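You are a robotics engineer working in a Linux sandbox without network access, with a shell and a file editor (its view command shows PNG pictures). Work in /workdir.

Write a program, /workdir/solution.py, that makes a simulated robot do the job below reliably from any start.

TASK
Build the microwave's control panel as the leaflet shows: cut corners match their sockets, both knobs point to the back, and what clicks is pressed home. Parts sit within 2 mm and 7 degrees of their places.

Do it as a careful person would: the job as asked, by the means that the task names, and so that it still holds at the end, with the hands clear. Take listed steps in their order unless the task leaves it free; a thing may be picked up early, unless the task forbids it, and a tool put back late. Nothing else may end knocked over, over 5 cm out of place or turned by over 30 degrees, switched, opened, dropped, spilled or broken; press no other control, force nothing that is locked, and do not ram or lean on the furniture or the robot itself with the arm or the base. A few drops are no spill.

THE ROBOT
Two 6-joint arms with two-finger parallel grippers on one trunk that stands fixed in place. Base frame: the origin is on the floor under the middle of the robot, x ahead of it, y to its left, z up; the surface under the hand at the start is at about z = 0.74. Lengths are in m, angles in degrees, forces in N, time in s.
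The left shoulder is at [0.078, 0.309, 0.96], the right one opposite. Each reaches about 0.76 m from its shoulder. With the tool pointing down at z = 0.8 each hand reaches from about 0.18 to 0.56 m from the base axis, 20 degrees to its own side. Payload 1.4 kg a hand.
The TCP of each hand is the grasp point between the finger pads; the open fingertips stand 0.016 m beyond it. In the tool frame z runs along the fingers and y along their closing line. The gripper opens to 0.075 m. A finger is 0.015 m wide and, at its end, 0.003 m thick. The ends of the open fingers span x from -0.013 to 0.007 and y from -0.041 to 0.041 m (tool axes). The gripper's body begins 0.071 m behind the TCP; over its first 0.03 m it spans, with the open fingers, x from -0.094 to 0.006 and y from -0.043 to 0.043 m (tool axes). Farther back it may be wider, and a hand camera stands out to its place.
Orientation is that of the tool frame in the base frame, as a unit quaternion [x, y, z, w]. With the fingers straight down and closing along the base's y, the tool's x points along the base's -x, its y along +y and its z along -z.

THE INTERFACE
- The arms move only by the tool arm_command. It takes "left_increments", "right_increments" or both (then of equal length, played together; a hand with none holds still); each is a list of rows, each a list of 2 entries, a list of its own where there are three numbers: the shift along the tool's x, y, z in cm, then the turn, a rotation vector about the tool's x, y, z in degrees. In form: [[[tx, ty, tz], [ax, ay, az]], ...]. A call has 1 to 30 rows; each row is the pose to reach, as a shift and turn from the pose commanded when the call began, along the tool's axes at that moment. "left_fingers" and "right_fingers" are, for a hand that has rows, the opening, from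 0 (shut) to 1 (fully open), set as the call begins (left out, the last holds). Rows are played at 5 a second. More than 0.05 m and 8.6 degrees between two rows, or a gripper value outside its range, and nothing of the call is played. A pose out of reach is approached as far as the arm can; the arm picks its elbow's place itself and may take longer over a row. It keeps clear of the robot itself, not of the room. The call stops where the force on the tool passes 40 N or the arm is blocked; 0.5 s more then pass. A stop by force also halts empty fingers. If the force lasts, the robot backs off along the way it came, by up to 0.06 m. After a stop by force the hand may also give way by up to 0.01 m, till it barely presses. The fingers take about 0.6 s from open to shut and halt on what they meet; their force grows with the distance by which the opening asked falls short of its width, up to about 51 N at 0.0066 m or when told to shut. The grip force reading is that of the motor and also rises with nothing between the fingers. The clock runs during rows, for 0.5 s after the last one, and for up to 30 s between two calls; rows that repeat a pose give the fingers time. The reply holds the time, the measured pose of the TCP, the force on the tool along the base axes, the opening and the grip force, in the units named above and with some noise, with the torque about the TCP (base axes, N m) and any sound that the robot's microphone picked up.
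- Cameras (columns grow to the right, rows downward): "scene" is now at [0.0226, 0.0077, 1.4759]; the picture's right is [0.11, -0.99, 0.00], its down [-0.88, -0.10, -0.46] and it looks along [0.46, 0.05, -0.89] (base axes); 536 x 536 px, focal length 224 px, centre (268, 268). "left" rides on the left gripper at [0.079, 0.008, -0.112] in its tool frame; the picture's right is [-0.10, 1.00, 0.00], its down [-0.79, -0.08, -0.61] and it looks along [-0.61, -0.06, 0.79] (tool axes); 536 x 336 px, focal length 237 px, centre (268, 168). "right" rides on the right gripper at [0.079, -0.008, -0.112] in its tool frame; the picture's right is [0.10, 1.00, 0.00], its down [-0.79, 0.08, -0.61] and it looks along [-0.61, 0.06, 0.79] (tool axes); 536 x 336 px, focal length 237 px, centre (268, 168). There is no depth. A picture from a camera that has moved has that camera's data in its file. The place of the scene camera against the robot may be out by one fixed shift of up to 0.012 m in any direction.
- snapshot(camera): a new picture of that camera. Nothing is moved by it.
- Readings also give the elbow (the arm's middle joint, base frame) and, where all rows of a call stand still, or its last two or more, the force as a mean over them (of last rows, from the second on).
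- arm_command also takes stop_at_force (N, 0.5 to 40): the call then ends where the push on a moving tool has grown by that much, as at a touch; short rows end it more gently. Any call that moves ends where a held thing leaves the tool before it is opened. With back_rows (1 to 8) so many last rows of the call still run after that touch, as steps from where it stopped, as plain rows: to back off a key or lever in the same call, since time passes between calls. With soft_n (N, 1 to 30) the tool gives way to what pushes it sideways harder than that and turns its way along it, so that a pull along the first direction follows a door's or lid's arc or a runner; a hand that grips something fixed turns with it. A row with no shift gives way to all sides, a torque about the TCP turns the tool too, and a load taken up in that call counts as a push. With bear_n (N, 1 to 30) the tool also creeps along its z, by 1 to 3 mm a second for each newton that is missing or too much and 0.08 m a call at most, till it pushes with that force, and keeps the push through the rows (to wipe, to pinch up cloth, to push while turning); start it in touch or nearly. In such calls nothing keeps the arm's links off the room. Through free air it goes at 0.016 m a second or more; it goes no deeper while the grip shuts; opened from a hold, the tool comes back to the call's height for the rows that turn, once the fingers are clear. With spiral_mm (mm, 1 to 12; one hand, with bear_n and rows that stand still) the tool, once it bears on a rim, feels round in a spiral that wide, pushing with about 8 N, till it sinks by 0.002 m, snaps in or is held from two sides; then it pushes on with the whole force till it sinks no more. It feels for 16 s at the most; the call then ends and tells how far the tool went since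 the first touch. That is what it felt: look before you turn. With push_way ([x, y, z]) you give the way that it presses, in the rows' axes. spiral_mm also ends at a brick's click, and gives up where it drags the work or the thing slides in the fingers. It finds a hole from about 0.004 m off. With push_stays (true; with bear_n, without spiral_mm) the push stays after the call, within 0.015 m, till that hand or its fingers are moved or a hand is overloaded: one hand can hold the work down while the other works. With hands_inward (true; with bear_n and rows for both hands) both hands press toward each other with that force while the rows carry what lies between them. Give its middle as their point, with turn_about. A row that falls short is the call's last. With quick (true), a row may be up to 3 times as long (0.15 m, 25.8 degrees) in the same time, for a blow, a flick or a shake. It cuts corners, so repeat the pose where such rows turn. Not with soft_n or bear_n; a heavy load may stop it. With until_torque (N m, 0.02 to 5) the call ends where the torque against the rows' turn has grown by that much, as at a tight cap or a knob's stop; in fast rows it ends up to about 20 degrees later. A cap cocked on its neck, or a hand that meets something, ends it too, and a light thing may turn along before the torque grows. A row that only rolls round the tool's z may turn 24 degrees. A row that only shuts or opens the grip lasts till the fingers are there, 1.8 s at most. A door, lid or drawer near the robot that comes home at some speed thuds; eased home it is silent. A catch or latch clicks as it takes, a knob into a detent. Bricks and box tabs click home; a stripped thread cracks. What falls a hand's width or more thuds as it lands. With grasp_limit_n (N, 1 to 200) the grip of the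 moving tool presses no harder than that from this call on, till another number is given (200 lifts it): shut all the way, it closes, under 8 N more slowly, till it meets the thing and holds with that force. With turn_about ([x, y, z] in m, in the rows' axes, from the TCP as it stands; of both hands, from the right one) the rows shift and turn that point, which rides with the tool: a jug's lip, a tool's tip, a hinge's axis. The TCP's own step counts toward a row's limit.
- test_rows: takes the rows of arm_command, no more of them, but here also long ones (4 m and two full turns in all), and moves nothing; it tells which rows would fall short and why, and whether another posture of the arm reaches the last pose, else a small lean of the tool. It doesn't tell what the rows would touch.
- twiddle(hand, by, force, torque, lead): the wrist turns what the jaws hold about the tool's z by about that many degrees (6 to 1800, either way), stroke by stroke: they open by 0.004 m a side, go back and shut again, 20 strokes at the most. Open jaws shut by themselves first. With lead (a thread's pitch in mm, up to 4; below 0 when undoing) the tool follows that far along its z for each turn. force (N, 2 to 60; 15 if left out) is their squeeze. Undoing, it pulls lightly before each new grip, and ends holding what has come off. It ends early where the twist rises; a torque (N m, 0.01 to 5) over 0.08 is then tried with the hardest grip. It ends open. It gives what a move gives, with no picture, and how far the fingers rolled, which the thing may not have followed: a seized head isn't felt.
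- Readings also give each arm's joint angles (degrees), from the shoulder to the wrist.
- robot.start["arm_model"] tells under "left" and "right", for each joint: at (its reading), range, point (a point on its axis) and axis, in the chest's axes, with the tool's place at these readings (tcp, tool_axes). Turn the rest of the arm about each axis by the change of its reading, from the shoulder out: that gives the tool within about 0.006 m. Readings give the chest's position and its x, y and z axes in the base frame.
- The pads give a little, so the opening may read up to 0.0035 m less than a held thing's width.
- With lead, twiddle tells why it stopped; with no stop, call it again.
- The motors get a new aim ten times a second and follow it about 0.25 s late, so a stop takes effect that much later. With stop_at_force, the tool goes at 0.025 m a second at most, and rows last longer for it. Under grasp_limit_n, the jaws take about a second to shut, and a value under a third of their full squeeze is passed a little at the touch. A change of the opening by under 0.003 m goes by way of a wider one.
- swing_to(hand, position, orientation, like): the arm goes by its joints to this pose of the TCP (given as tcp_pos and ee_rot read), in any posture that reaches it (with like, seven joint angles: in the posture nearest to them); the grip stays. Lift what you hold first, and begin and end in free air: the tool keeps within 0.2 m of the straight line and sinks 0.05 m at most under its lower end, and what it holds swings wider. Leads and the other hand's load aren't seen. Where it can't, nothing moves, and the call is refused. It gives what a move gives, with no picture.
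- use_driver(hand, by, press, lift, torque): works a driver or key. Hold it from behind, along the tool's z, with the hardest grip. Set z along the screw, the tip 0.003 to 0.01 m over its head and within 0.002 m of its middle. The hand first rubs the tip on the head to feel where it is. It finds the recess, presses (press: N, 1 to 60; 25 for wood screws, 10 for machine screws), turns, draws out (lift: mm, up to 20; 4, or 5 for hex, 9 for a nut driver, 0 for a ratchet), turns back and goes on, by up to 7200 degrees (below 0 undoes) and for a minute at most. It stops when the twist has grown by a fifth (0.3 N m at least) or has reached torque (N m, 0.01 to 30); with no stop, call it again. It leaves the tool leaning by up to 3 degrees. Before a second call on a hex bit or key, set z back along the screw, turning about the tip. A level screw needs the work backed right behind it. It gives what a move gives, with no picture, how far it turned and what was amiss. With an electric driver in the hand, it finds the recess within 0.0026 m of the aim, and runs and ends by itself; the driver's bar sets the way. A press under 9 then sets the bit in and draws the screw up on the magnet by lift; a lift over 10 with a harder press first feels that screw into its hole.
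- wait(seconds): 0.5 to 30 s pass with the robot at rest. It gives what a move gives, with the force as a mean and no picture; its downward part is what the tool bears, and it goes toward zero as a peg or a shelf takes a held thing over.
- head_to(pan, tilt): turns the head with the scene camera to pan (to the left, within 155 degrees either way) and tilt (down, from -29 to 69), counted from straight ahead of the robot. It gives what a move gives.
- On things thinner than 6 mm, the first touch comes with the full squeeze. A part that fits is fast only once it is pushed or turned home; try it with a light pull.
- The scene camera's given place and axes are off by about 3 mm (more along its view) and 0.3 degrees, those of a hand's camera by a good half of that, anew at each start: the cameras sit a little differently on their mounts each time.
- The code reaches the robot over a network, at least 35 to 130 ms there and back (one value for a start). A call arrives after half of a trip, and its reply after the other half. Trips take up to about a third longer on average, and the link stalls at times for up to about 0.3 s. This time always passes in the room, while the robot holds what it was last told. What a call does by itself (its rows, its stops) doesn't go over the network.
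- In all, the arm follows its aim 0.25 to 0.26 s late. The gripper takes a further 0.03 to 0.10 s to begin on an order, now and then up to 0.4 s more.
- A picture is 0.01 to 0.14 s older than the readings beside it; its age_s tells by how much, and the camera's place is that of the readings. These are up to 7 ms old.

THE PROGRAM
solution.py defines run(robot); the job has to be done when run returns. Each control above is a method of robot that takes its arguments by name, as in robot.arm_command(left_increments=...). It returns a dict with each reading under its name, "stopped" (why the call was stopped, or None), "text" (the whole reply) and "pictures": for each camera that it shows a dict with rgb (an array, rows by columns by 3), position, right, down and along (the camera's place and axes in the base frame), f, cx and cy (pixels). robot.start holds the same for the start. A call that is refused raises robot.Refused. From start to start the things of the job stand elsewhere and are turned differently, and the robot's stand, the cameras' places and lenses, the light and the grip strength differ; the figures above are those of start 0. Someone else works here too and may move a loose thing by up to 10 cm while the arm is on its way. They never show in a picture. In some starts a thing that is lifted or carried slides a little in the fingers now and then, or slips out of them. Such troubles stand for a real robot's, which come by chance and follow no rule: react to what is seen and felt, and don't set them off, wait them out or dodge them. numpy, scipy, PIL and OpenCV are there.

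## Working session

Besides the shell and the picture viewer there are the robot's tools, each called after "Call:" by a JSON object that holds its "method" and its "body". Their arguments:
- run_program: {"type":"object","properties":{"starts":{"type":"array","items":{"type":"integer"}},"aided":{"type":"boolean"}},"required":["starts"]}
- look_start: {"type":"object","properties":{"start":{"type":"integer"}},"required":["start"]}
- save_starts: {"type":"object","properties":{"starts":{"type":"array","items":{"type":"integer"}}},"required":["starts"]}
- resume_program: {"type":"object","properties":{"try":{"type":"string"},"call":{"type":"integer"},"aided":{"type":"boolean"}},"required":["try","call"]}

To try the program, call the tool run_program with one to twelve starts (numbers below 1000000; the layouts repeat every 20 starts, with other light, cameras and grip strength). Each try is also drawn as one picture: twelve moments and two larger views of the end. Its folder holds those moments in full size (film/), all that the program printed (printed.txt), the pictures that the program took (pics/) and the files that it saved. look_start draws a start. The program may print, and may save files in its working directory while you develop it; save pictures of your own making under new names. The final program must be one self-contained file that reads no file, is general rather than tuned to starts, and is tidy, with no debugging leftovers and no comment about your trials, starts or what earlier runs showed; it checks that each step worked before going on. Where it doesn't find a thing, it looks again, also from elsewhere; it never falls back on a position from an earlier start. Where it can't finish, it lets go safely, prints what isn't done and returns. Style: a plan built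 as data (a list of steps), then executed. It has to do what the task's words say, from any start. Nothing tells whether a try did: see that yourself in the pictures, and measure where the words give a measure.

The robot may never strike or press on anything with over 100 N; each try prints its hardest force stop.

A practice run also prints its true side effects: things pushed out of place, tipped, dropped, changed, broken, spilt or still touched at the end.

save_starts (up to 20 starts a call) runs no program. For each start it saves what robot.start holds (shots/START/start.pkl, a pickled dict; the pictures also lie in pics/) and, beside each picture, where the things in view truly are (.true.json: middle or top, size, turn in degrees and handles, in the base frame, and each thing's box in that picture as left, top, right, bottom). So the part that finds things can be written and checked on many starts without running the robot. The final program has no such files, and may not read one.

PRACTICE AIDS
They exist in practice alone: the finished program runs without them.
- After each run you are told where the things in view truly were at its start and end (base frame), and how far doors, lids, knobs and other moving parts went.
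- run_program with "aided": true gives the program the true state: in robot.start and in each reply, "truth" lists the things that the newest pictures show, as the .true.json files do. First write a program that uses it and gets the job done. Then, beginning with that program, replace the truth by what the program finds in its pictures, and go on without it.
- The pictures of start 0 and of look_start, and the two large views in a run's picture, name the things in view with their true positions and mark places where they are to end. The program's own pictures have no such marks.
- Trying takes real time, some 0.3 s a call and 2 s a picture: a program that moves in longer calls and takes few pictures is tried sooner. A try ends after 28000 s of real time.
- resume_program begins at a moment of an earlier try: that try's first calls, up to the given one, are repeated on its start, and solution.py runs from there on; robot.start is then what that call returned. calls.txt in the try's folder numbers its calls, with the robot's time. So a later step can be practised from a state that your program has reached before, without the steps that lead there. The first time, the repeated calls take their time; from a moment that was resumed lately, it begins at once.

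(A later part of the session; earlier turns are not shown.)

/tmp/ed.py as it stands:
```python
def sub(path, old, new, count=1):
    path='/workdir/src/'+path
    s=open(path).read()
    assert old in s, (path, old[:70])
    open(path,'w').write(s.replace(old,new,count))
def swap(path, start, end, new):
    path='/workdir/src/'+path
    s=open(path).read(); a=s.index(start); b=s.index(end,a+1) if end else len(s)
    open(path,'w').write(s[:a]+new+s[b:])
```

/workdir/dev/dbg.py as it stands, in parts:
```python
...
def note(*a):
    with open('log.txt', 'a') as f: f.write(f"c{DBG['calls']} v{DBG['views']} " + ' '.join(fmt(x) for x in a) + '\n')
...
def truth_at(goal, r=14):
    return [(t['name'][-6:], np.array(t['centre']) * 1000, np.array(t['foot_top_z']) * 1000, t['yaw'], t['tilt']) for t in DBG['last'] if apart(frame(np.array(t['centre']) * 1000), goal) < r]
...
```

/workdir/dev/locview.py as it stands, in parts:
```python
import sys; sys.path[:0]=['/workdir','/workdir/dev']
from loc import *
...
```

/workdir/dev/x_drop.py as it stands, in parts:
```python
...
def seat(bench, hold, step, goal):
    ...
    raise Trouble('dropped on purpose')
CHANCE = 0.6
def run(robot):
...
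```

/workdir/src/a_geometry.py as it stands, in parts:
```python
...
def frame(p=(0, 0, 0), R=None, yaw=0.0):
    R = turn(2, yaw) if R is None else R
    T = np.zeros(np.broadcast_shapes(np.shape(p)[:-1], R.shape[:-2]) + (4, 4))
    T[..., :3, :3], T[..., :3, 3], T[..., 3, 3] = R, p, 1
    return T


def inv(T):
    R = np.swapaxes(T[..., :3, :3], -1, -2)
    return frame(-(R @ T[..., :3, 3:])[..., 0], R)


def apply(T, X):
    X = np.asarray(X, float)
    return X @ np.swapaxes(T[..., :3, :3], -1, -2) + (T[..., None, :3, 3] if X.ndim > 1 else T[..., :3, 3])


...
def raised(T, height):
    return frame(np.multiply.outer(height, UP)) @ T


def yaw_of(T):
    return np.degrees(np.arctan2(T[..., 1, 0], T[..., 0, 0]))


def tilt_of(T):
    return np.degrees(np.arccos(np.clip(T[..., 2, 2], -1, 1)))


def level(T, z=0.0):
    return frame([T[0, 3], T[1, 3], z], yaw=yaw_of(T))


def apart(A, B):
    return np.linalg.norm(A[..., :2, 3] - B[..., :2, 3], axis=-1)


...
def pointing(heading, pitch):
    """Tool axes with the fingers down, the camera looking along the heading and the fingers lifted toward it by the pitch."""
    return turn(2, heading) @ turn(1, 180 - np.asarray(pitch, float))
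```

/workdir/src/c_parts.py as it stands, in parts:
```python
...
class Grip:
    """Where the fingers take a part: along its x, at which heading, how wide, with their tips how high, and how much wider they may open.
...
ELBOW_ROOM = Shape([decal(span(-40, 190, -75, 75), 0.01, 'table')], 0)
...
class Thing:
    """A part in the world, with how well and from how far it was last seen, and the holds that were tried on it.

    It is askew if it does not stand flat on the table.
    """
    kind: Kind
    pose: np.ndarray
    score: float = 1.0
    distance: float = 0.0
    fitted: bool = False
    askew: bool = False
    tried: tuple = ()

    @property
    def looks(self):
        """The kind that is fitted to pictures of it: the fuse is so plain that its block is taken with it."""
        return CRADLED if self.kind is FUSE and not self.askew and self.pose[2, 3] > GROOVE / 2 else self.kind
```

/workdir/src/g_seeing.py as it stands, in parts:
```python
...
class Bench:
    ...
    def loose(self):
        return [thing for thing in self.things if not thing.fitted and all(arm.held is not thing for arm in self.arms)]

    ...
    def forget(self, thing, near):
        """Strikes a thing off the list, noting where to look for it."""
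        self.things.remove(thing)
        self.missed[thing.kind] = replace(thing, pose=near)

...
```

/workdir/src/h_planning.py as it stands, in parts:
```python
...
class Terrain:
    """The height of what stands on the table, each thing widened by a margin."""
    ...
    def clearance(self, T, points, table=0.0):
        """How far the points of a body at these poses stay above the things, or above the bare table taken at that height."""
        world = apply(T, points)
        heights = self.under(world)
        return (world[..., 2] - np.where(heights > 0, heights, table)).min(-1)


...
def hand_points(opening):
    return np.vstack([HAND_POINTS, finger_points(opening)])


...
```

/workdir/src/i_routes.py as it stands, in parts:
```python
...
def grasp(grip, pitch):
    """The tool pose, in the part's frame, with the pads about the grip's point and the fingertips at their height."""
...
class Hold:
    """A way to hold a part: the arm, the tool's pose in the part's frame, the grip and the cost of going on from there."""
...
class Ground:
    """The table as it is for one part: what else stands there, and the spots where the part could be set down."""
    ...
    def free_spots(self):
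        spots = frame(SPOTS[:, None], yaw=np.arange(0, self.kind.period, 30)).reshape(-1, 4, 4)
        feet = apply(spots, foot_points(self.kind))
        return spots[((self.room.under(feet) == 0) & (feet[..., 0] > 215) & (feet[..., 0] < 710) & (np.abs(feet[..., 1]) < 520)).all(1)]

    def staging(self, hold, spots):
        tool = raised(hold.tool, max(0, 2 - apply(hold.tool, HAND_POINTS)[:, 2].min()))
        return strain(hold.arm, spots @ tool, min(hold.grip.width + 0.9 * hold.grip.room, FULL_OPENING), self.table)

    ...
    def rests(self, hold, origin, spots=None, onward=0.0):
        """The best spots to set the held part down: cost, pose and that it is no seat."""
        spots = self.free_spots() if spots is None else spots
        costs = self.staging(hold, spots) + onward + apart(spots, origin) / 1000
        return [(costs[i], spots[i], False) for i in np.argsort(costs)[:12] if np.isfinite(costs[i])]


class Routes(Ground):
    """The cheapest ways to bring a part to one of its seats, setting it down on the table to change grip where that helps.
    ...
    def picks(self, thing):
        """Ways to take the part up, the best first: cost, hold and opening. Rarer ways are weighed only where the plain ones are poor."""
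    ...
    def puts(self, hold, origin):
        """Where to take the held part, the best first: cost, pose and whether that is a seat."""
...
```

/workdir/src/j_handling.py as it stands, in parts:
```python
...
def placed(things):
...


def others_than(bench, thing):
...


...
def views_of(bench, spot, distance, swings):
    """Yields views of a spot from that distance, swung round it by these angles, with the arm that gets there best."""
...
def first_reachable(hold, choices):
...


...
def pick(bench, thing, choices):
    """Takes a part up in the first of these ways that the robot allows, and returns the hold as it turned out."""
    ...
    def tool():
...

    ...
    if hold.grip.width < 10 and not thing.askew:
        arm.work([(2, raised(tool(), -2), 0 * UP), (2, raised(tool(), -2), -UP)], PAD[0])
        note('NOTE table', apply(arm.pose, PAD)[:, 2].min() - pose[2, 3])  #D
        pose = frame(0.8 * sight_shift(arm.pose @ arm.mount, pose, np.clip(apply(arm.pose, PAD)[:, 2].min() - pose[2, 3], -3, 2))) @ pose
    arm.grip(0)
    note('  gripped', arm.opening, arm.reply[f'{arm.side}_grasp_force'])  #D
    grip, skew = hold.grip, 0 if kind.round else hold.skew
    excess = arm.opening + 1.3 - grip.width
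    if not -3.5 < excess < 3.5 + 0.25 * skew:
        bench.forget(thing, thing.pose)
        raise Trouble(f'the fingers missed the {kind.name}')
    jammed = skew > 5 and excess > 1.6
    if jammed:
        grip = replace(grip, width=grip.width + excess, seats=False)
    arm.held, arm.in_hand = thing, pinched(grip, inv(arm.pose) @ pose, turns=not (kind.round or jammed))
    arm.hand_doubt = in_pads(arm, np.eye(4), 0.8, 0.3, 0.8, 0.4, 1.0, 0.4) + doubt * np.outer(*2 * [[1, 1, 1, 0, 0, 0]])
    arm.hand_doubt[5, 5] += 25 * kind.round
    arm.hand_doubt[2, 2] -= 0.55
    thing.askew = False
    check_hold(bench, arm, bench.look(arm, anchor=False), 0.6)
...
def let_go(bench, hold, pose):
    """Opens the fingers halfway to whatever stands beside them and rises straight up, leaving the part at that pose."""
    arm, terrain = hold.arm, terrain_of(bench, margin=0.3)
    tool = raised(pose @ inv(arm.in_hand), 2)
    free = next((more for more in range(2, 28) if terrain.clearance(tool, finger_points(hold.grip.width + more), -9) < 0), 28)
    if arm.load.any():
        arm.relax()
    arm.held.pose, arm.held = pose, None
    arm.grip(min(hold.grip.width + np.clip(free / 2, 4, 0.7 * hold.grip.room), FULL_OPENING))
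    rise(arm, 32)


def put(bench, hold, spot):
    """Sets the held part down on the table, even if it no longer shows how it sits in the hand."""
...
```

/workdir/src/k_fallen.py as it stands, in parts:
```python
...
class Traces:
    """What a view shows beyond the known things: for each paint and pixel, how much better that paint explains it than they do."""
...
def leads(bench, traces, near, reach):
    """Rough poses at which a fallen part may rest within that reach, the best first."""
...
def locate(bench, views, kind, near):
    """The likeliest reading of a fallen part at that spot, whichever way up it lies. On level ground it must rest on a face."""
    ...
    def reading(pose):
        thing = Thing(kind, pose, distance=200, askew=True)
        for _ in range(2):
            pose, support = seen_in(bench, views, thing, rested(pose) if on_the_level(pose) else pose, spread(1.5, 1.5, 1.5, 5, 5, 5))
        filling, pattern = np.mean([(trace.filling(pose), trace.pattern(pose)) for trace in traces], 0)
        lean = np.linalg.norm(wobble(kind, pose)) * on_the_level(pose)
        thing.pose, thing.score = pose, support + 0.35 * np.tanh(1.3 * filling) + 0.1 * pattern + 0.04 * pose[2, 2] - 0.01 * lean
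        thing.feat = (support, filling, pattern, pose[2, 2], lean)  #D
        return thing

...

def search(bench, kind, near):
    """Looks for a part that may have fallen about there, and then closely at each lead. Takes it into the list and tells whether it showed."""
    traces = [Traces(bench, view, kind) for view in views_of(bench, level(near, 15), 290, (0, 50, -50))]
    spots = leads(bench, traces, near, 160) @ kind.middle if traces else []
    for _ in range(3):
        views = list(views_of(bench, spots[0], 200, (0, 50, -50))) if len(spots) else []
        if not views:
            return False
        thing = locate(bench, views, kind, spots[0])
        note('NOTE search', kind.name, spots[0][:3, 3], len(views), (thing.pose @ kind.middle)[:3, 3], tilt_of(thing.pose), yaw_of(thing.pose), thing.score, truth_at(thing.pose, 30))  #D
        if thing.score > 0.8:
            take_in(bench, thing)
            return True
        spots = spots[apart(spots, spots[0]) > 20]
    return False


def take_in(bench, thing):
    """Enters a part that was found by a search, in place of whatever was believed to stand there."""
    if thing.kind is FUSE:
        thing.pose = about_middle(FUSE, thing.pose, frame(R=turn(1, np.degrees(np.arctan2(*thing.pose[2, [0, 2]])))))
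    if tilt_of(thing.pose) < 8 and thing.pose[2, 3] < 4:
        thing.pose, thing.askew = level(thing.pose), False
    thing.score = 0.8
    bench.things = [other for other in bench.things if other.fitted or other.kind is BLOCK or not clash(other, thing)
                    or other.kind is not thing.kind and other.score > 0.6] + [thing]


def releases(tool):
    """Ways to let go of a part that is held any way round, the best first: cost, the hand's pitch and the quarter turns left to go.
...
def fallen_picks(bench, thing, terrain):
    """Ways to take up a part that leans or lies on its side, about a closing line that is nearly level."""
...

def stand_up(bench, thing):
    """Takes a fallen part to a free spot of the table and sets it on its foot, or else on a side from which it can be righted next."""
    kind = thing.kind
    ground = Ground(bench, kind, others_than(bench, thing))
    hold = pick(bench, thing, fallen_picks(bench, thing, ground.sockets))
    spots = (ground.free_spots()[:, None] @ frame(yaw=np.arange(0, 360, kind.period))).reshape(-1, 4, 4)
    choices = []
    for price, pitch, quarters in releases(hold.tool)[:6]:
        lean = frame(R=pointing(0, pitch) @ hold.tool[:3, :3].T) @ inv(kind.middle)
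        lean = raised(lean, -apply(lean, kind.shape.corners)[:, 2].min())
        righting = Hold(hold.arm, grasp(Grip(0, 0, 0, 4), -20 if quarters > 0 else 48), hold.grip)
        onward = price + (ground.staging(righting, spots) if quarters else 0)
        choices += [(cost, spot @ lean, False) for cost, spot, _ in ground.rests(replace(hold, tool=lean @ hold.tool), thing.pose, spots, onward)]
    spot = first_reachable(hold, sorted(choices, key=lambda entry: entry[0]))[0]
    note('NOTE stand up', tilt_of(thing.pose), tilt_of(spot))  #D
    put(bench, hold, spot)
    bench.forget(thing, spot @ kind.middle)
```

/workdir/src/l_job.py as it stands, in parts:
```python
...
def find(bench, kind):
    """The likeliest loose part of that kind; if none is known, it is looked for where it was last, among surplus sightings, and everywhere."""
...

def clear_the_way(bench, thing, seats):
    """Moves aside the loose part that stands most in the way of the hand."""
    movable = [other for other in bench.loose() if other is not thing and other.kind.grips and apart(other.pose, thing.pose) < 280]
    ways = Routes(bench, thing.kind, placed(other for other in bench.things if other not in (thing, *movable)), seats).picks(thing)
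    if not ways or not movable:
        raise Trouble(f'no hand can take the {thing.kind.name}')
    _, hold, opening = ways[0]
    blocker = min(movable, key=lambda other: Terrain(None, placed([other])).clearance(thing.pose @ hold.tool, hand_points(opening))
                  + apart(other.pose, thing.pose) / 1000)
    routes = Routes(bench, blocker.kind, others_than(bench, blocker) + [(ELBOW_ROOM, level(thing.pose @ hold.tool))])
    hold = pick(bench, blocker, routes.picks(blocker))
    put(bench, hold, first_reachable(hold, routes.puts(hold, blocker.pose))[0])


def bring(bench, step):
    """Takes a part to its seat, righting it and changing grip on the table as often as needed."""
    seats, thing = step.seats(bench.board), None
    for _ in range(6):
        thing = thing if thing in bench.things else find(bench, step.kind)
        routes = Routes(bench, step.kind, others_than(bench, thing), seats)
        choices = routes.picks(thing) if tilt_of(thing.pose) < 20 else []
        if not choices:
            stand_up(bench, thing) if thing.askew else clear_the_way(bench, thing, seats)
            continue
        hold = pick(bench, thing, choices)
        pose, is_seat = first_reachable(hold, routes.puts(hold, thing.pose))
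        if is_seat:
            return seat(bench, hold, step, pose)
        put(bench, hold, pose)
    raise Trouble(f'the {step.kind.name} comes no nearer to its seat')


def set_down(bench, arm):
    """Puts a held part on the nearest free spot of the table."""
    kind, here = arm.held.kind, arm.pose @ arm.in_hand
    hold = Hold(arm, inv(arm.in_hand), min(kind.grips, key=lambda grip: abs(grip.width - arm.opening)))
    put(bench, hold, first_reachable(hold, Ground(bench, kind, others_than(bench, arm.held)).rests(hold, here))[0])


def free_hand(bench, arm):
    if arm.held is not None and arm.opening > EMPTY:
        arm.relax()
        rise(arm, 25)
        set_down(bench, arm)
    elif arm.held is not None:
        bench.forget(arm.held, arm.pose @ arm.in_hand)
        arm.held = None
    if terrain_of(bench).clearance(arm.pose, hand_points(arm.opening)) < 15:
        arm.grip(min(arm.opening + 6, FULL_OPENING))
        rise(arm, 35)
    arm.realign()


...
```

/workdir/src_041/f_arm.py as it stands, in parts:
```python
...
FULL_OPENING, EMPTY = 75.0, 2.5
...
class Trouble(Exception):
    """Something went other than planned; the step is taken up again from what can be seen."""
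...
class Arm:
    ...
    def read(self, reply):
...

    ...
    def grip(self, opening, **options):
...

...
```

View /tmp/z.png

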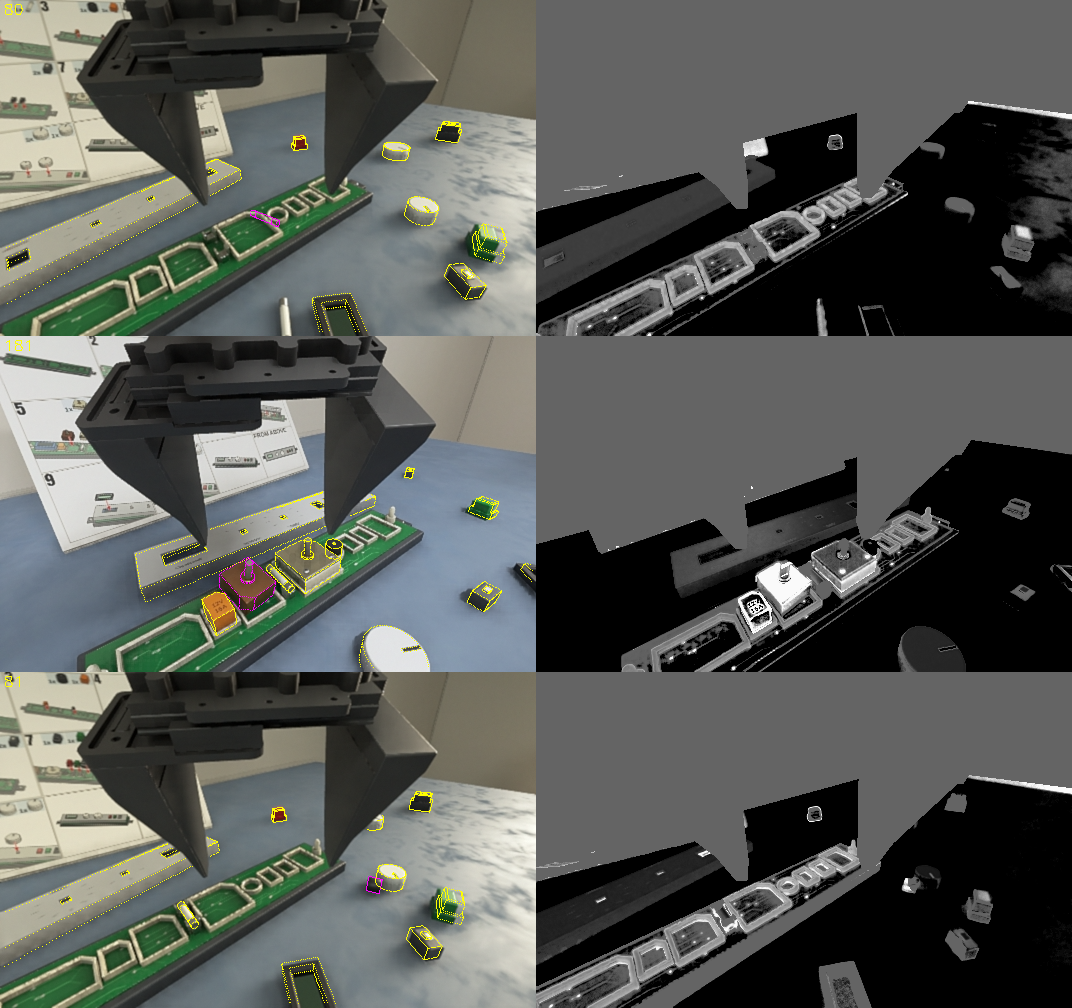

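```bash
cd /workdir && python3 - <<'EOF'
import sys,re; sys.path.insert(0,'/workdir/dev')
from ed import *
swap('k_fallen.py','def search(','def take_in(','''def search(bench, kind, near):
    """Looks for a part that may have fallen about there, and then closely at each lead. Takes it into the list and tells whether it showed."""
    traces = [Traces(bench, view, kind) for view in views_of(bench, level(near, 15), 290, (0, 50, -50))]
    spots, found = leads(bench, traces, near, 160) @ kind.middle if traces else [], []
    for _ in range(3):
        if len(spots) and not any(thing.score > 0.98 for thing in found):
            views = list(views_of(bench, spots[0], 200, (0, 50, -50)))
            found += [locate(bench, views, kind, spots[0])] if views else []
            if views: note('NOTE search', kind.name, spots[0][:3, 3], len(views), (found[-1].pose @ kind.middle)[:3, 3], tilt_of(found[-1].pose), yaw_of(found[-1].pose), found[-1].score, truth_at(found[-1].pose, 30))  #D
            spots = spots[apart(spots, spots[0]) > 20]
    found = [thing for thing in found if thing.score > 0.8]
    if found:
        take_in(bench, max(found, key=lambda thing: thing.score))
    return bool(found)


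''')
sub('k_fallen.py','thing = Thing(kind, pose, distance=200, askew=True)','thing = Thing(kind, pose, distance=200, askew=True, fell=True)')
s=open('/workdir/src/k_fallen.py').read()
s=s[:s.index('def stand_up(')]+'''def leaning_rests(ground, hold, origin):
    """Where to let go of a part that is held any way round: on its foot, or else on a side from which it can be righted next."""
    kind, choices = ground.kind, []
    spots = (ground.free_spots()[:, None] @ frame(yaw=np.arange(0, 360, kind.period))).reshape(-1, 4, 4)
    for price, pitch, quarters in releases(hold.tool)[:6]:
        lean = frame(R=pointing(0, pitch) @ hold.tool[:3, :3].T) @ inv(kind.middle)
        lean = raised(lean, -apply(lean, kind.shape.corners)[:, 2].min())
        righting = Hold(hold.arm, grasp(Grip(0, 0, 0, 4), -20 if quarters > 0 else 48), hold.grip)
        onward = price + (ground.staging(righting, spots) if quarters else 0)
        choices += [(cost, spot @ lean, False) for cost, spot, _ in ground.rests(replace(hold, tool=lean @ hold.tool), origin, spots, onward)]
    return sorted(choices, key=lambda entry: entry[0])


def set_down(bench, hold):
    """Puts a held part on a free spot of the table. One that has fallen is looked at afresh from there."""
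    arm, thing = hold.arm, hold.arm.held
    ground, here = Ground(bench, thing.kind, others_than(bench, thing)), arm.pose @ arm.in_hand
    spot = first_reachable(hold, ground.rests(hold, here) + leaning_rests(ground, hold, here))[0]
    note('NOTE set down', tilt_of(thing.pose), tilt_of(spot))  #D
    put(bench, hold, spot)
    if thing.fell or tilt_of(spot) > 5:
        bench.forget(thing, spot @ thing.kind.middle)


'''
open('/workdir/src/k_fallen.py','w').write(s)
sub('c_parts.py','''    It is askew if it does not stand flat on the table.
''','''    It is askew if it does not stand flat on the table; if it fell, it may have been read the wrong way up.
''')
sub('c_parts.py','''    askew: bool = False
''','''    askew: bool = False
    fell: bool = False
''')
swap('l_job.py','def clear_the_way(','def free_hand(','''def clear_the_way(bench, thing, seats):
    """Moves aside the loose part that stands most in the way of the hand."""
    movable = [other for other in bench.loose() if other is not thing and other.kind.grips and apart(other.pose, thing.pose) < 280]
    routes = Routes(bench, thing.kind, placed(other for other in bench.things if other not in (thing, *movable)), seats)
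    ways = fallen_picks(bench, thing, routes.sockets) if thing.askew else routes.picks(thing)
    if not ways or not movable:
        bench.forget(thing, thing.pose)
        raise Trouble(f'no hand can take the {thing.kind.name}')
    _, hold, opening = ways[0]
    blocker = min(movable, key=lambda other: Terrain(None, placed([other])).clearance(thing.pose @ hold.tool, hand_points(opening))
                  + apart(other.pose, thing.pose) / 1000)
    routes = Routes(bench, blocker.kind, others_than(bench, blocker) + [(ELBOW_ROOM, level(thing.pose @ hold.tool))])
    hold = pick(bench, blocker, routes.picks(blocker))
    put(bench, hold, first_reachable(hold, routes.puts(hold, blocker.pose))[0])


def bring(bench, step):
    """Takes a part to its seat, righting it and changing grip on the table as often as needed."""
    seats, thing = step.seats(bench.board), None
    for _ in range(7):
        thing = thing if thing in bench.things else find(bench, step.kind)
        routes = Routes(bench, step.kind, others_than(bench, thing), seats)
        if tilt_of(thing.pose) < 20 and (ways := routes.picks(thing)):
            hold = pick(bench, thing, ways)
            pose, is_seat = first_reachable(hold, routes.puts(hold, thing.pose))
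            if is_seat:
                return seat(bench, hold, step, pose)
            put(bench, hold, pose)
        elif thing.askew and (ways := fallen_picks(bench, thing, routes.sockets)):
            set_down(bench, pick(bench, thing, ways))
        else:
            clear_the_way(bench, thing, seats)
    raise Trouble(f'the {step.kind.name} comes no nearer to its seat')


''')
sub('l_job.py','''        set_down(bench, arm)
''','''        grip = min(arm.held.kind.grips, key=lambda grip: abs(grip.width - arm.opening))
        set_down(bench, Hold(arm, inv(arm.in_hand), grip))
''')
sub('j_handling.py','if not -3.5 < excess < 3.5 + 0.25 * skew:','if not -3.5 < excess < 3.5 + (3 if thing.askew else 0.25 * skew):')
sub('j_handling.py','jammed = skew > 5 and excess > 1.6','jammed = (skew > 5 or tilt_of(thing.pose) > 20) and excess > 1.6')
sub('j_handling.py','''    arm.grip(min(hold.grip.width + np.clip(free / 2, 4, 0.7 * hold.grip.room), FULL_OPENING))''','''    arm.grip(min(max(hold.grip.width, arm.opening) + np.clip(free / 2, 4, 0.7 * hold.grip.room), FULL_OPENING))''')
EOF
grep -n "stand_up\|middle_of" src/* ; sed -i 's/budget.\] = 2200/budget'"'"'] = 1700/; s/CHANCE = 0.6/CHANCE = 0.4/' dev/x_drop.py; head -4 dev/x_drop.py; cat dev/dsm.py; ./build.sh dev/x_drop.py
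```

```text
DBG['budget'] = 1700
real_seat, dropped = seat, set()
import sys,re
run,a,b=sys.argv[1],int(sys.argv[2]),int(sys.argv[3]); out=[]
for l in open(f'/workdir/runs/{run}/log.txt'):
    m=re.match(r'c\d+ v(\d+) (.*)',l)
    if not m or not a<=int(m[1])<=b: continue
    t=m[2]
    if t.startswith('NOTE search'):
        g=re.match(r'NOTE search ([a-z ]+) \[[^\]]*\] (\d) \[([^\]]*)\] (\S+) (\S+) (\S+) (.*)',t)
        tr=re.findall(r'\[([^\[]{5,7}) \[[^\]]*\] \[[^\]]*\] (\S+) (\d+)\]',g[7]); tr=[x[2] for x in tr if x[0].strip()[-4:]==g[1][-4:]]
        out.append(f"v{m[1]} S(t{float(g[4]):.0f}/{','.join(tr)} {g[6]})")
    elif t.startswith('PICK'): out.append('P(c%s p%s)'%(re.search(r'cost (\S+)',t)[1],re.search(r'pitch (-?\d+)',t)[1]))
    elif t.startswith('NOTE stand'): out.append('up(%s)'%' '.join(x.split('.')[0] for x in t.split()[3:]))
    elif t.startswith('TROUBLE'): out.append('!'+t[8:].replace('the ','')[:34])
    elif t.startswith(('NOTE DROP','NOTE FAILED')): out.append('\n'+t[5:].split('[')[0]+f'v{m[1]}')
    elif t.startswith(('SEAT','PUT')): out.append(t.split()[0])
o=[]
for x in out:
    if o and o[-1]==x: continue
    o.append(x)
print(' '.join(o))
```

```bash
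cd /workdir && sed -i "s/'NOTE stand'/'NOTE set down'/" dev/dsm.py
```

```text
(no output)
```

Call:
{"method": "run_program", "body": {"starts": [102,104,106,108,109,110], "aided": true}}

```text
start 102: the program ran to its end; ended at 2029 s after 1510 calls; force stops 0; side effects: none; picture: runs/044_start102/film.png
truly, at the start (base frame, m): power selector middle [0.297, 0.167, 0.758], turned 12.0 degrees; clockwork timer middle [0.411, 0.229, 0.758], turned 58.0 degrees; stop keycap middle [0.377, -0.269, 0.751], turned -53.0 degrees; start keycap middle [0.415, 0.025, 0.751], turned 166.0 degrees; door plunger middle [0.37, -0.063, 0.756], turned 32.0 degrees; display module middle [0.402, 0.104, 0.749], turned -37.0 degrees; relay middle [0.558, 0.412, 0.748], turned 81.0 degrees; buzzer middle [0.507, 0.427, 0.747], turned 16.0 degrees; line fuse middle [0.323, 0.266, 0.755], turned -89.0 degrees; microswitch middle [0.399, 0.172, 0.748], turned -67.0 degrees; microswitch middle [0.367, -0.188, 0.748], turned 90.0 degrees; fascia middle [0.621, 0.063, 0.748], turned 109.0 degrees; display bezel middle [0.335, -0.374, 0.746], turned -95.0 degrees; small knob middle [0.571, -0.238, 0.749], turned 119.0 degrees; large knob middle [0.421, -0.147, 0.749], turned -10.0 degrees; grooved block middle [0.323, 0.266, 0.747], turned -89.0 degrees
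truly, at the end (base frame, m): power selector middle [0.505, 0.074, 0.774], turned -90.0 degrees; clockwork timer middle [0.505, 0.016, 0.774], turned -90.0 degrees; stop keycap middle [0.505, -0.044, 0.777], turned 90.0 degrees; start keycap middle [0.505, -0.068, 0.777], turned -90.0 degrees; door plunger middle [0.505, -0.096, 0.772], turned 90.0 degrees; display module middle [0.505, 0.144, 0.765], turned -89.0 degrees; fascia middle [0.505, 0.03, 0.772], turned -90.0 degrees; display bezel middle [0.505, 0.144, 0.783], turned -91.0 degrees; small knob middle [0.505, 0.074, 0.79], turned -90.0 degrees; large knob middle [0.505, 0.016, 0.79], turned -90.0 degrees; leaflet middle [0.825, -0.07, 0.873], turned -89.0 degrees

start 104: the program ran to its end; ended at 2247 s after 1703 calls; force stops 20, the hardest at 53 N; side effects: none; picture: runs/044_start104/film.png
truly, at the start (base frame, m): power selector middle [0.586, 0.086, 0.758], turned 175.0 degrees; clockwork timer middle [0.484, 0.159, 0.758], turned -168.0 degrees; stop keycap middle [0.361, -0.302, 0.751], turned -20.0 degrees; start keycap middle [0.388, -0.225, 0.751], turned -125.0 degrees; door plunger middle [0.597, -0.453, 0.756], turned -49.0 degrees; display module middle [0.571, 0.236, 0.749], turned 45.0 degrees; relay middle [0.347, 0.018, 0.748], turned -96.0 degrees; buzzer middle [0.569, 0.358, 0.747], turned 25.0 degrees; line fuse middle [0.411, 0.185, 0.755], turned -66.0 degrees; microswitch middle [0.487, -0.336, 0.748], turned 76.0 degrees; microswitch middle [0.361, -0.151, 0.748], turned -27.0 degrees; fascia middle [0.618, -0.12, 0.748], turned -94.0 degrees; display bezel middle [0.583, -0.377, 0.746], turned 121.0 degrees; small knob middle [0.467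, -0.455, 0.749], turned 102.0 degrees; large knob middle [0.412, -0.012, 0.749], turned -95.0 degrees; grooved block middle [0.411, 0.185, 0.747], turned -66.0 degrees
truly, at the end (base frame, m): power selector middle [0.505, -0.026, 0.774], turned -90.0 degrees; clockwork timer middle [0.505, -0.084, 0.774], turned -89.0 degrees; stop keycap middle [0.37, -0.473, 0.748], turned -151.0 degrees; start keycap middle [0.505, -0.168, 0.777], turned -90.0 degrees; door plunger middle [0.452, -0.266, 0.756], turned 73.0 degrees; display module middle [0.505, 0.044, 0.765], turned -89.0 degrees; relay middle [0.505, 0.004, 0.765], turned -90.0 degrees; microswitch middle [0.505, -0.144, 0.764], turned 90.0 degrees; fascia middle [0.621, -0.118, 0.748], turned -93.0 degrees; display bezel middle [0.439, 0.071, 0.746], turned 90.0 degrees; small knob middle [0.464, -0.455, 0.749], turned 100.0 degrees; large knob middle [0.412, -0.012, 0.749], turned -93.0 degrees; grooved block middle [0.411, 0.185, 0.747], turned -66.0 degrees; leaflet middle [0.833, -0.027, 0.873], turned -93.0 degrees
FAILED door plunger
FAILED stop keycap
FAILED fascia
CRASH RuntimeError('budget')

start 106: the program ran to its end; ended at 2474 s after 1703 calls; force stops 0; side effects: none; picture: runs/044_start106/film.png
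truly, at the start (base frame, m): power selector middle [0.417, 0.099, 0.758], turned 51.0 degrees; clockwork timer middle [0.676, 0.346, 0.758], turned -61.0 degrees; stop keycap middle [0.493, -0.261, 0.751], turned -54.0 degrees; start keycap middle [0.397, -0.278, 0.751], turned 72.0 degrees; door plunger middle [0.428, -0.222, 0.756], turned -53.0 degrees; display module middle [0.537, 0.328, 0.749], turned -21.0 degrees; relay middle [0.452, 0.173, 0.748], turned 98.0 degrees; buzzer middle [0.476, 0.302, 0.747], turned -25.0 degrees; line fuse middle [0.422, 0.34, 0.755], turned -83.0 degrees; microswitch middle [0.356, 0.063, 0.748], turned -11.0 degrees; microswitch middle [0.4, 0.037, 0.748], turned 14.0 degrees; fascia middle [0.632, 0.126, 0.748], turned -68.0 degrees; display bezel middle [0.632, -0.271, 0.746], turned 53.0 degrees; small knob middle [0.501, -0.364, 0.749], turned 76.0 degrees; large knob middle [0.512, -0.165, 0.749], turned -170.0 degrees; grooved block middle [0.422, 0.34, 0.747], turned -83.0 degrees
truly, at the end (base frame, m): power selector middle [0.505, 0.124, 0.774], turned -90.0 degrees; clockwork timer middle [0.505, 0.066, 0.774], turned -90.0 degrees; stop keycap middle [0.505, 0.006, 0.777], turned 90.0 degrees; start keycap middle [0.505, -0.018, 0.777], turned 90.0 degrees; door plunger middle [0.505, -0.046, 0.772], turned 90.0 degrees; fascia middle [0.505, 0.08, 0.772], turned -90.0 degrees; display bezel middle [0.505, 0.194, 0.783], turned -90.0 degrees; small knob middle [0.486, 0.149, 0.789], turned -87.0 degrees; large knob middle [0.512, -0.165, 0.749], turned -170.0 degrees; leaflet middle [0.848, 0.107, 0.873], turned -87.0 degrees
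CRASH RuntimeError('budget')

start 108: the program ran to its end; ended at 2520 s after 1701 calls; force stops 5, the hardest at 54 N; side effects: cp lens is still touched; picture: runs/044_start108/film.png
truly, at the start (base frame, m): power selector middle [0.707, 0.332, 0.758], turned -17.0 degrees; clockwork timer middle [0.609, 0.339, 0.758], turned 127.0 degrees; stop keycap middle [0.284, -0.025, 0.751], turned 147.0 degrees; start keycap middle [0.629, -0.237, 0.751], turned -106.0 degrees; door plunger middle [0.359, -0.164, 0.756], turned -154.0 degrees; display module middle [0.264, 0.116, 0.749], turned -126.0 degrees; relay middle [0.626, 0.195, 0.748], turned -3.0 degrees; buzzer middle [0.324, 0.355, 0.747], turned 5.0 degrees; line fuse middle [0.341, 0.294, 0.755], turned -93.0 degrees; microswitch middle [0.451, -0.132, 0.748], turned -38.0 degrees; microswitch middle [0.405, 0.186, 0.748], turned 43.0 degrees; fascia middle [0.631, -0.041, 0.748], turned 105.0 degrees; display bezel middle [0.354, 0.01, 0.746], turned -92.0 degrees; small knob middle [0.442, -0.357, 0.749], turned -75.0 degrees; large knob middle [0.475, -0.228, 0.749], turned -170.0 degrees; grooved block middle [0.341, 0.294, 0.747], turned -93.0 degrees
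truly, at the end (base frame, m): power selector middle [0.505, 0.124, 0.774], turned -90.0 degrees; clockwork timer middle [0.505, 0.066, 0.774], turned -90.0 degrees; stop keycap middle [0.505, 0.006, 0.777], turned 90.0 degrees; start keycap middle [0.505, -0.018, 0.777], turned 89.0 degrees; door plunger middle [0.505, -0.046, 0.772], turned -90.0 degrees; display module middle [0.417, 0.224, 0.749], turned -65.0 degrees; relay middle [0.505, 0.154, 0.765], turned -90.0 degrees; buzzer middle [0.505, 0.03, 0.763], turned -88.0 degrees; line fuse middle [0.505, 0.098, 0.765], turned -90.0 degrees; microswitch middle [0.505, 0.006, 0.764], turned 90.0 degrees; microswitch middle [0.505, -0.018, 0.764], turned -91.0 degrees; fascia middle [0.631, -0.041, 0.748], turned 105.0 degrees; display bezel middle [0.37, -0.003, 0.769], turned -92.0 degrees; large knob middle [0.475, -0.228, 0.749], turned -170.0 degrees; grooved block middle [0.341, 0.294, 0.747], turned -93.0 degrees
FAILED display module
CRASH RuntimeError('budget')

start 109: the program ran to its end; ended at 2683 s after 1704 calls; force stops 0; side effects: none; picture: runs/044_start109/film.png
truly, at the start (base frame, m): power selector middle [0.488, 0.436, 0.758], turned 77.0 degrees; clockwork timer middle [0.581, 0.277, 0.758], turned 0.0 degrees; stop keycap middle [0.391, -0.269, 0.751], turned -37.0 degrees; start keycap middle [0.435, 0.085, 0.751], turned -52.0 degrees; door plunger middle [0.496, -0.31, 0.756], turned -51.0 degrees; display module middle [0.279, 0.244, 0.749], turned -93.0 degrees; relay middle [0.347, 0.353, 0.748], turned -176.0 degrees; buzzer middle [0.575, 0.066, 0.747], turned -25.0 degrees; line fuse middle [0.405, 0.161, 0.755], turned -65.0 degrees; microswitch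 middle [0.565, -0.077, 0.748], turned 159.0 degrees; microswitch middle [0.704, -0.247, 0.748], turned 179.0 degrees; fascia middle [0.654, -0.048, 0.748], turned 86.0 degrees; display bezel middle [0.38, -0.113, 0.746], turned 112.0 degrees; small knob middle [0.65, -0.264, 0.749], turned -155.0 degrees; large knob middle [0.783, -0.246, 0.749], turned -65.0 degrees; grooved block middle [0.405, 0.161, 0.747], turned -65.0 degrees
truly, at the end (base frame, m): power selector middle [0.505, 0.024, 0.774], turned -90.0 degrees; clockwork timer middle [0.505, -0.034, 0.774], turned -90.0 degrees; stop keycap middle [0.391, -0.269, 0.751], turned -37.0 degrees; start keycap middle [0.435, 0.085, 0.751], turned -52.0 degrees; door plunger middle [0.4, -0.084, 0.752], turned -163.0 degrees; display module middle [0.505, 0.094, 0.765], turned -89.0 degrees; relay middle [0.505, 0.054, 0.765], turned -90.0 degrees; buzzer middle [0.505, -0.07, 0.763], turned -30.0 degrees; line fuse middle [0.505, -0.002, 0.765], turned -90.0 degrees; microswitch middle [0.505, -0.118, 0.764], turned -89.0 degrees; microswitch middle [0.505, -0.094, 0.764], turned -90.0 degrees; fascia middle [0.654, -0.048, 0.748], turned 86.0 degrees; display bezel middle [0.377, -0.115, 0.746], turned 117.0 degrees; small knob middle [0.65, -0.264, 0.749], turned -155.0 degrees; large knob middle [0.783, -0.246, 0.749], turned -65.0 degrees; grooved block middle [0.404, 0.166, 0.747], turned -70.0 degrees
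CRASH RuntimeError('budget')

start 110: the program ran to its end; ended at 2476 s after 1702 calls; force stops 0; side effects: none; picture: runs/044_start110/film.png
truly, at the start (base frame, m): power selector middle [0.472, 0.392, 0.758], turned 90.0 degrees; clockwork timer middle [0.603, 0.246, 0.758], turned -158.0 degrees; stop keycap middle [0.704, -0.157, 0.751], turned 142.0 degrees; start keycap middle [0.429, -0.456, 0.751], turned 124.0 degrees; door plunger middle [0.478, -0.391, 0.756], turned -8.0 degrees; display module middle [0.636, 0.136, 0.749], turned 78.0 degrees; relay middle [0.394, 0.039, 0.748], turned 63.0 degrees; buzzer middle [0.309, 0.21, 0.747], turned 110.0 degrees; line fuse middle [0.383, 0.239, 0.755], turned -99.0 degrees; microswitch middle [0.372, -0.119, 0.748], turned 149.0 degrees; microswitch middle [0.228, -0.146, 0.748], turned -42.0 degrees; fascia middle [0.63, -0.078, 0.748], turned -90.0 degrees; display bezel middle [0.308, -0.343, 0.746], turned 6.0 degrees; small knob middle [0.512, -0.28, 0.749], turned -62.0 degrees; large knob middle [0.435, -0.282, 0.749], turned -48.0 degrees; grooved block middle [0.383, 0.239, 0.747], turned -99.0 degrees
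truly, at the end (base frame, m): power selector middle [0.505, 0.024, 0.774], turned -90.0 degrees; clockwork timer middle [0.505, -0.034, 0.774], turned -90.0 degrees; stop keycap middle [0.505, -0.094, 0.777], turned 90.0 degrees; start keycap middle [0.505, -0.118, 0.777], turned -90.0 degrees; door plunger middle [0.505, -0.146, 0.772], turned 90.0 degrees; fascia middle [0.505, -0.02, 0.772], turned -90.0 degrees; display bezel middle [0.505, 0.094, 0.783], turned 90.0 degrees; small knob middle [0.479, 0.035, 0.789], turned -93.0 degrees; large knob middle [0.435, -0.282, 0.749], turned -48.0 degrees; leaflet middle [0.862, 0.0, 0.873], turned -89.0 degrees; grooved block middle [0.383, 0.239, 0.747], turned -99.0 degrees
FAILED start keycap
CRASH RuntimeError('budget')
```

```bash
cd /workdir; for s in 102 104 106 108 109 110; do echo; echo "=== $s"; python3 dev/dsm.py 044_start$s 0 2000 | cut -c1-900; done
```

```text
=== 102
P(c1.02 p16) PUT P(c0.01 p16) PUT P(c0.42 p23) SEAT P(c0.02 p23) SEAT P(c0.01 p16) 
DROP relay v80 !dropped on purpose v86 S(t1/0 1.29) P(c0.01 p16) SEAT P(c0.01 p16) SEAT P(c0.02 p23) 
DROP timer v105 !dropped on purpose v111 S(t22/21 1.12) P(c0.47 p7) up(23 0) PUT v123 S(t0/0 1.18) P(c0.06 p23) SEAT P(c0.34 p8) 
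DROP selector v138 !dropped on purpose v144 S(t0/0 1.11) P(c1.02 p16) SEAT P(c0.17 p30) SEAT P(c0.01 p16) SEAT P(c0.01 p16) SEAT P(c0.01 p16) SEAT P(c0.01 p16) SEAT P(c1.02 p16) PUT P(c0.01 p16) SEAT P(c1.02 p16) PUT P(c0.02 p23) PUT P(c0.57 p30) PUT P(c1.22 p23) PUT P(c1.02 p16) PUT P(c1.43 p23) PUT P(c1.66 p37) 
DROP bezel v264 !dropped on purpose v270 S(t119/ 0.65) v273 S(t117/ 0.66) v276 S(t60/ 0.65) P(c0.01 p16) SEAT !bezel does not go in up(0 0) PUT P(c0.01 p16) !bezel is not where it was v303 S(t2/ 1.23) P(c0.01 p16) SEAT !bezel does not sit right v320 S(t0/180 1.04) P(c0.01 p16) SEAT !bezel does not go in up(3 0) PUT v341 S(t179/180 1.11) P(c6.47 p26) up(179 103) PUT v353 S(t3/0 1.19) P(c0.01 p16) SEAT P(c1.02 p16) PUT P(c0.17 p30) SEAT P(c0.02 p23) SEAT

=== 104
P(c1.02 p16) PUT P(c0.02 p23) SEAT P(c0.46 p37) 
DROP buzzer v64 !dropped on purpose v69 S(t0/0 1.19) P(c0.01 p16) SEAT P(c0.02 p23) SEAT P(c0.01 p16) SEAT P(c1.02 p16) PUT P(c0.02 p23) SEAT P(c1.31 p30) PUT P(c0.17 p23) SEAT P(c0.01 p16) SEAT P(c0.01 p16) 
DROP microswitch v134 !dropped on purpose v140 S(t93/90 1.09) P(c3.04 p-40) up(89 0) PUT v152 S(t88/0 0.68) v155 S(t73/ 0.40) v158 S(t1/0 1.02) P(c0.01 p16) SEAT P(c0.17 p30) 
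DROP door plunger v170 !dropped on purpose v176 S(t117/118 1.01) P(c4.03 p55) up(116 94) PUT v188 S(t90/90 1.06) P(c2.47 p69) up(91 0) PUT !right arm was stopped: stopped in  up(91 0) PUT !in recovery: right arm was stopped up(91 0) PUT !in recovery: right arm was stopped up(91 0) PUT !in recovery: right arm was stopped up(91 0) PUT !in recovery: right arm was stopped 
FAILED door plungerv195 P(c0.01 p16) SEAT P(c0.01 p16) 
DROP stop keycap v209 !dropped on purpose v215 S(t96/96 1.06) P(c2.82 p69) up(95 0) PUT v227 S(t179/180 1.04) P(c6.32 p-42) up(179 109) PUT v239 S(t101/101 1.07) P(c3.04 p68) up(100 0) PUT v251 S(t93/96 1.10) P(c3.73 p86) !stop keycap is not where it was v258 S(t94/96 1.11) P(c3.88 p87) up(93 0) PUT !right arm was stopped: stopped in  up(93 0) PUT !in recovery: right arm was stopped up(93 0) PUT v268 S(t177/180 0.96) P(c1.02 p23) PUT P(c7.30 p-53) up(179 106) PUT v286 S(t101/101 1.02) P(c3.06 p68) up(101 0) PUT !right arm was stopped: stopped in  up(101 0) PUT !in recovery: right arm was stopped up(101 0) PUT !in recovery: right arm was stopped up(101 0) PUT !in recovery: right arm was stopped up(101 0) PUT !in recovery: right arm was stopped 
FAILED stop keycapv298 P(c1.01 p16) !fingers do not get down beside bez up(101 0) PUT !in recovery: right arm was stopped up(101 0) PUT !in recovery: right arm was stopped up(101 0) PUT !in recovery: right arm was stopped up(101 0) PUT !in recovery: right arm was stopped !door plunger could not be fitted up(101 0) PUT !in recovery: right arm was stopped up(101 0) PUT !in recovery: right arm was stopped up(101 0) PUT !in recovery: right arm was stopped up(101 0) PUT !in recovery: right arm was stopped 
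FAILED fasciav312 P(c0.75 p30) SEAT !bezel does not go in up(0 0) PUT P(c0.01 p16) SEAT !bezel does not go in up(0 0) PUT P(c0.02 p23) SEAT !bezel does not go in up(0 0) PUT P(c0.42 p23) SEAT !bezel does not go in up(0 0) PUT P(c0.57 p30) SEAT !bezel does not go in up(0 0) PUT P(c0.74 p37)

=== 106
P(c1.02 p16) PUT P(c0.01 p16) SEAT P(c0.01 p16) 
DROP buzzer v64 !dropped on purpose v70 S(t62/60 1.14) P(c1.97 p55) up(66 10) PUT v82 S(t2/0 1.17) P(c0.01 p16) PUT P(c0.01 p16) SEAT P(c1.02 p16) PUT P(c0.01 p16) 
DROP relay v106 !dropped on purpose v112 S(t1/0 1.28) P(c0.01 p16) SEAT P(c0.01 p16) SEAT P(c1.38 p37) PUT P(c0.02 p23) 
DROP timer v137 !dropped on purpose v143 S(t12/12 1.15) P(c0.05 p16) SEAT P(c0.01 p16) 
DROP selector v157 !dropped on purpose v163 S(t11/12 1.15) P(c0.17 p23) SEAT P(c0.02 p23) PUT P(c0.17 p30) PUT P(c0.02 p23) SEAT P(c0.02 p23) PUT P(c0.02 p23) SEAT P(c0.02 p23) SEAT P(c0.17 p30) SEAT P(c0.46 p37) SEAT P(c0.46 p37) SEAT P(c1.38 p37) PUT P(c0.02 p23) PUT P(c0.02 p23) 
DROP bezel v269 !dropped on purpose v275 S(t180/180 1.10) P(c6.42 p20) up(176 107) PUT v287 S(t179/180 1.11) P(c6.44 p20) up(176 104) PUT v299 S(t180/180 1.11) P(c6.54 p-48) up(179 111) PUT v311 S(t1/0 1.22) P(c0.01 p16) SEAT P(c1.02 p16) PUT P(c0.02 p23) 
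DROP small knob v329 !dropped on purpose v335 S(t170/ 0.52) v338 S(t55/ 0.38) v341 S(t158/ 0.78) v374 S(t87/ 0.71) v377 S(t58/ 0.42) v380 S(t56/ 0.38) v386 S(t56/ 0.38) v392 S(t96/ 0.52) v395 S(t163/ 0.52) v398 S(t132/ 0.57) !small knob is nowhere to be seen v428 S(t61/ 0.63) v431 S(t123/ 0.78) v434 S(t90/ 0.65) v440 S(t55/ 0.44) v446 S(t46/ 0.54)

=== 108
P(c1.02 p16) PUT P(c0.01 p16) SEAT P(c0.01 p16) SEAT P(c0.17 p30) SEAT P(c0.45 p30) 
DROP display module v78 !dropped on purpose v84 S(t179/180 1.08) P(c5.98 p21) up(174 113) PUT v96 S(t89/90 1.04) P(c2.41 p68) up(89 0) PUT !left arm was stopped: stopped in r up(89 0) PUT !in recovery: left arm was stopped: up(89 0) PUT !in recovery: left arm was stopped: up(89 0) PUT !in recovery: left arm was stopped: up(89 0) PUT !in recovery: left arm was stopped: 
FAILED display modulev105 P(c1.03 p23) PUT P(c0.01 p16) 
DROP timer v117 !dropped on purpose v123 S(t1/0 1.15) P(c1.02 p16) SEAT P(c1.44 p43) SEAT P(c0.72 p23) 
DROP microswitch v146 !dropped on purpose v152 S(t28/ 0.48) v155 S(t99/ 0.57) v158 S(t19/ 0.66) P(c0.02 p23) !microswitch is not where it was P(c0.02 p23) SEAT P(c0.02 p23) SEAT P(c0.01 p16) SEAT P(c1.16 p30) PUT P(c0.02 p23) SEAT P(c0.43 p23) SEAT P(c1.01 p16) !microswitch is not where it was P(c1.01 p16) PUT P(c1.01 p16) PUT P(c1.01 p16) PUT P(c1.01 p16) PUT P(c1.01 p16) PUT P(c1.01 p16) PUT P(c1.01 p16) PUT !display module comes no nearer to  P(c1.42 p23) PUT P(c1.42 p23) PUT P(c1.42 p23) PUT P(c1.42 p23) PUT P(c1.42 p23) PUT P(c1.70 p8) PUT P(c1.82 p23) PUT !display module comes no nearer to  P(c1.94 p30) PUT P(c1.94 p30) PUT P(c1.01 p16) PUT P(c1.42 p23) PUT P(c1.42 p23) PUT P(c1.94 p30) PUT P(c1.94 p30) PUT !display module comes no nearer to  P(c1.94 p30) PUT P(c2.11 p8) PUT P(c2.34 p30) PUT P(c2.34 p8) PUT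 P(c2.26 p8) PUT P(c2.34 p30) PUT P(c2.34 p30) PUT !display module comes no 

=== 109
P(c1.02 p16) PUT P(c0.01 p16) SEAT P(c0.17 p30) SEAT !buzzer does not go in up(0 0) PUT P(c0.01 p16) SEAT P(c0.02 p16) SEAT P(c0.20 p16) SEAT P(c0.17 p30) 
DROP timer v103 !dropped on purpose v109 S(t1/0 0.99) P(c0.17 p30) SEAT P(c0.01 p16) SEAT P(c0.56 p37) SEAT P(c0.02 p23) SEAT P(c0.01 p16) 
DROP door plunger v153 !dropped on purpose v159 S(t39/ 0.47) v162 S(t100/ 0.47) v165 S(t100/ 0.46) v201 S(t161/ 0.47) v204 S(t139/ 0.46) v207 S(t73/ 0.42) v211 S(t24/ 0.71) v213 S(t22/ 0.40) v214 S(t21/ 0.67) v220 S(t30/ 0.45) v223 S(t112/ 0.55) v226 S(t113/ 0.44) !door plunger is nowhere to be seen v256 S(t29/ 0.47) v259 S(t84/ 0.35) v262 S(t79/ 0.55) v266 S(t62/ 0.52) v269 S(t41/ 0.31) v272 S(t28/ 0.37) v278 S(t75/ 0.44) v281 S(t30/ 0.48) v284 S(t165/ 0.46) !door plunger is nowhere to be seen v314 S(t90/ 0.54) v317 S(t164/ 0.49) v320 S(t54/ 0.36) v324 S(t45/ 0.67) v326 S(t39/ 0.28) v327 S(t32/ 0.73) v333 S(t25/ 0.50) v336 S(t43/ 0.49) v339 S(t68/ 0.51) !door plunger is nowhere to be seen v369 S(t104/ 0.41) v372 S(t46/ 0.51) v375 S(t102/ 0.47) v379 S(t32/ 0.61) v380 S(t26/ 0.67) v381 S(t41/ 0.71) v387 S(t108/ 0.50) v390 S(t162/ 0.49) v393 S(t59/ 0.52) !door plunger is nowhere to be seen

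=== 110
P(c1.02 p16) PUT P(c0.02 p23) SEAT P(c0.02 p23) SEAT P(c0.28 p23) SEAT P(c1.38 p37) PUT P(c0.01 p16) 
DROP display module v85 !dropped on purpose v91 S(t6/ 0.45) v94 S(t43/ 0.50) v97 S(t53/ 0.54) P(c0.59 p37) SEAT P(c1.15 p30) PUT P(c0.02 p23) SEAT P(c0.17 p30) SEAT P(c0.01 p16) SEAT P(c1.46 p-6) SEAT P(c0.01 p16) SEAT P(c0.01 p16) 
DROP start keycap v160 !dropped on purpose v166 S(t96/ 1.08) !no hand can take start keycap v172 S(t96/ 1.07) !no hand can take start keycap v178 S(t95/ 1.07) !no hand can take start keycap v184 S(t96/ 1.07) !no hand can take start keycap v190 S(t95/ 1.07) !no hand can take start keycap v196 S(t96/ 1.09) !no hand can take start keycap 
FAILED start keycapv196 P(c2.77 p53) PUT P(c0.01 p16) 
DROP stop keycap v209 !dropped on purpose v215 S(t96/96 1.04) P(c3.03 p-48) up(98 0) PUT v227 S(t1/0 1.14) P(c0.01 p16) SEAT v248 S(t95/ 1.04) P(c4.29 p75) !fingers do not get down beside sta P(c4.40 p-56) !start keycap is not where it was v260 S(t96/ 1.10) P(c4.05 p-58) up(95 0) PUT v272 S(t1/0 1.07) P(c0.01 p16) SEAT P(c1.04 p23) PUT P(c0.01 p16) SEAT P(c0.46 p37) SEAT v313 S(t123/ 0.55) v316 S(t50/ 0.43) P(c0.02 p23) 
DROP small knob v332 !dropped on purpose v338 S(t87/ 0.64) v341 S(t116/ 0.61) v344 S(t59/ 0.60) v377 S(t98/ 0.49) v380 S(t170/ 0.55) v383 S(t119/ 0.46) v389 S(t99/ 0.43) v392 S(t100/ 0.52) v394 S(t64/ 0.34) v400 S(t45/ 0.50) v403 S(t112/ 0.64) v406 S(t72/ 0.71) !small knob is nowhere to be seen
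```

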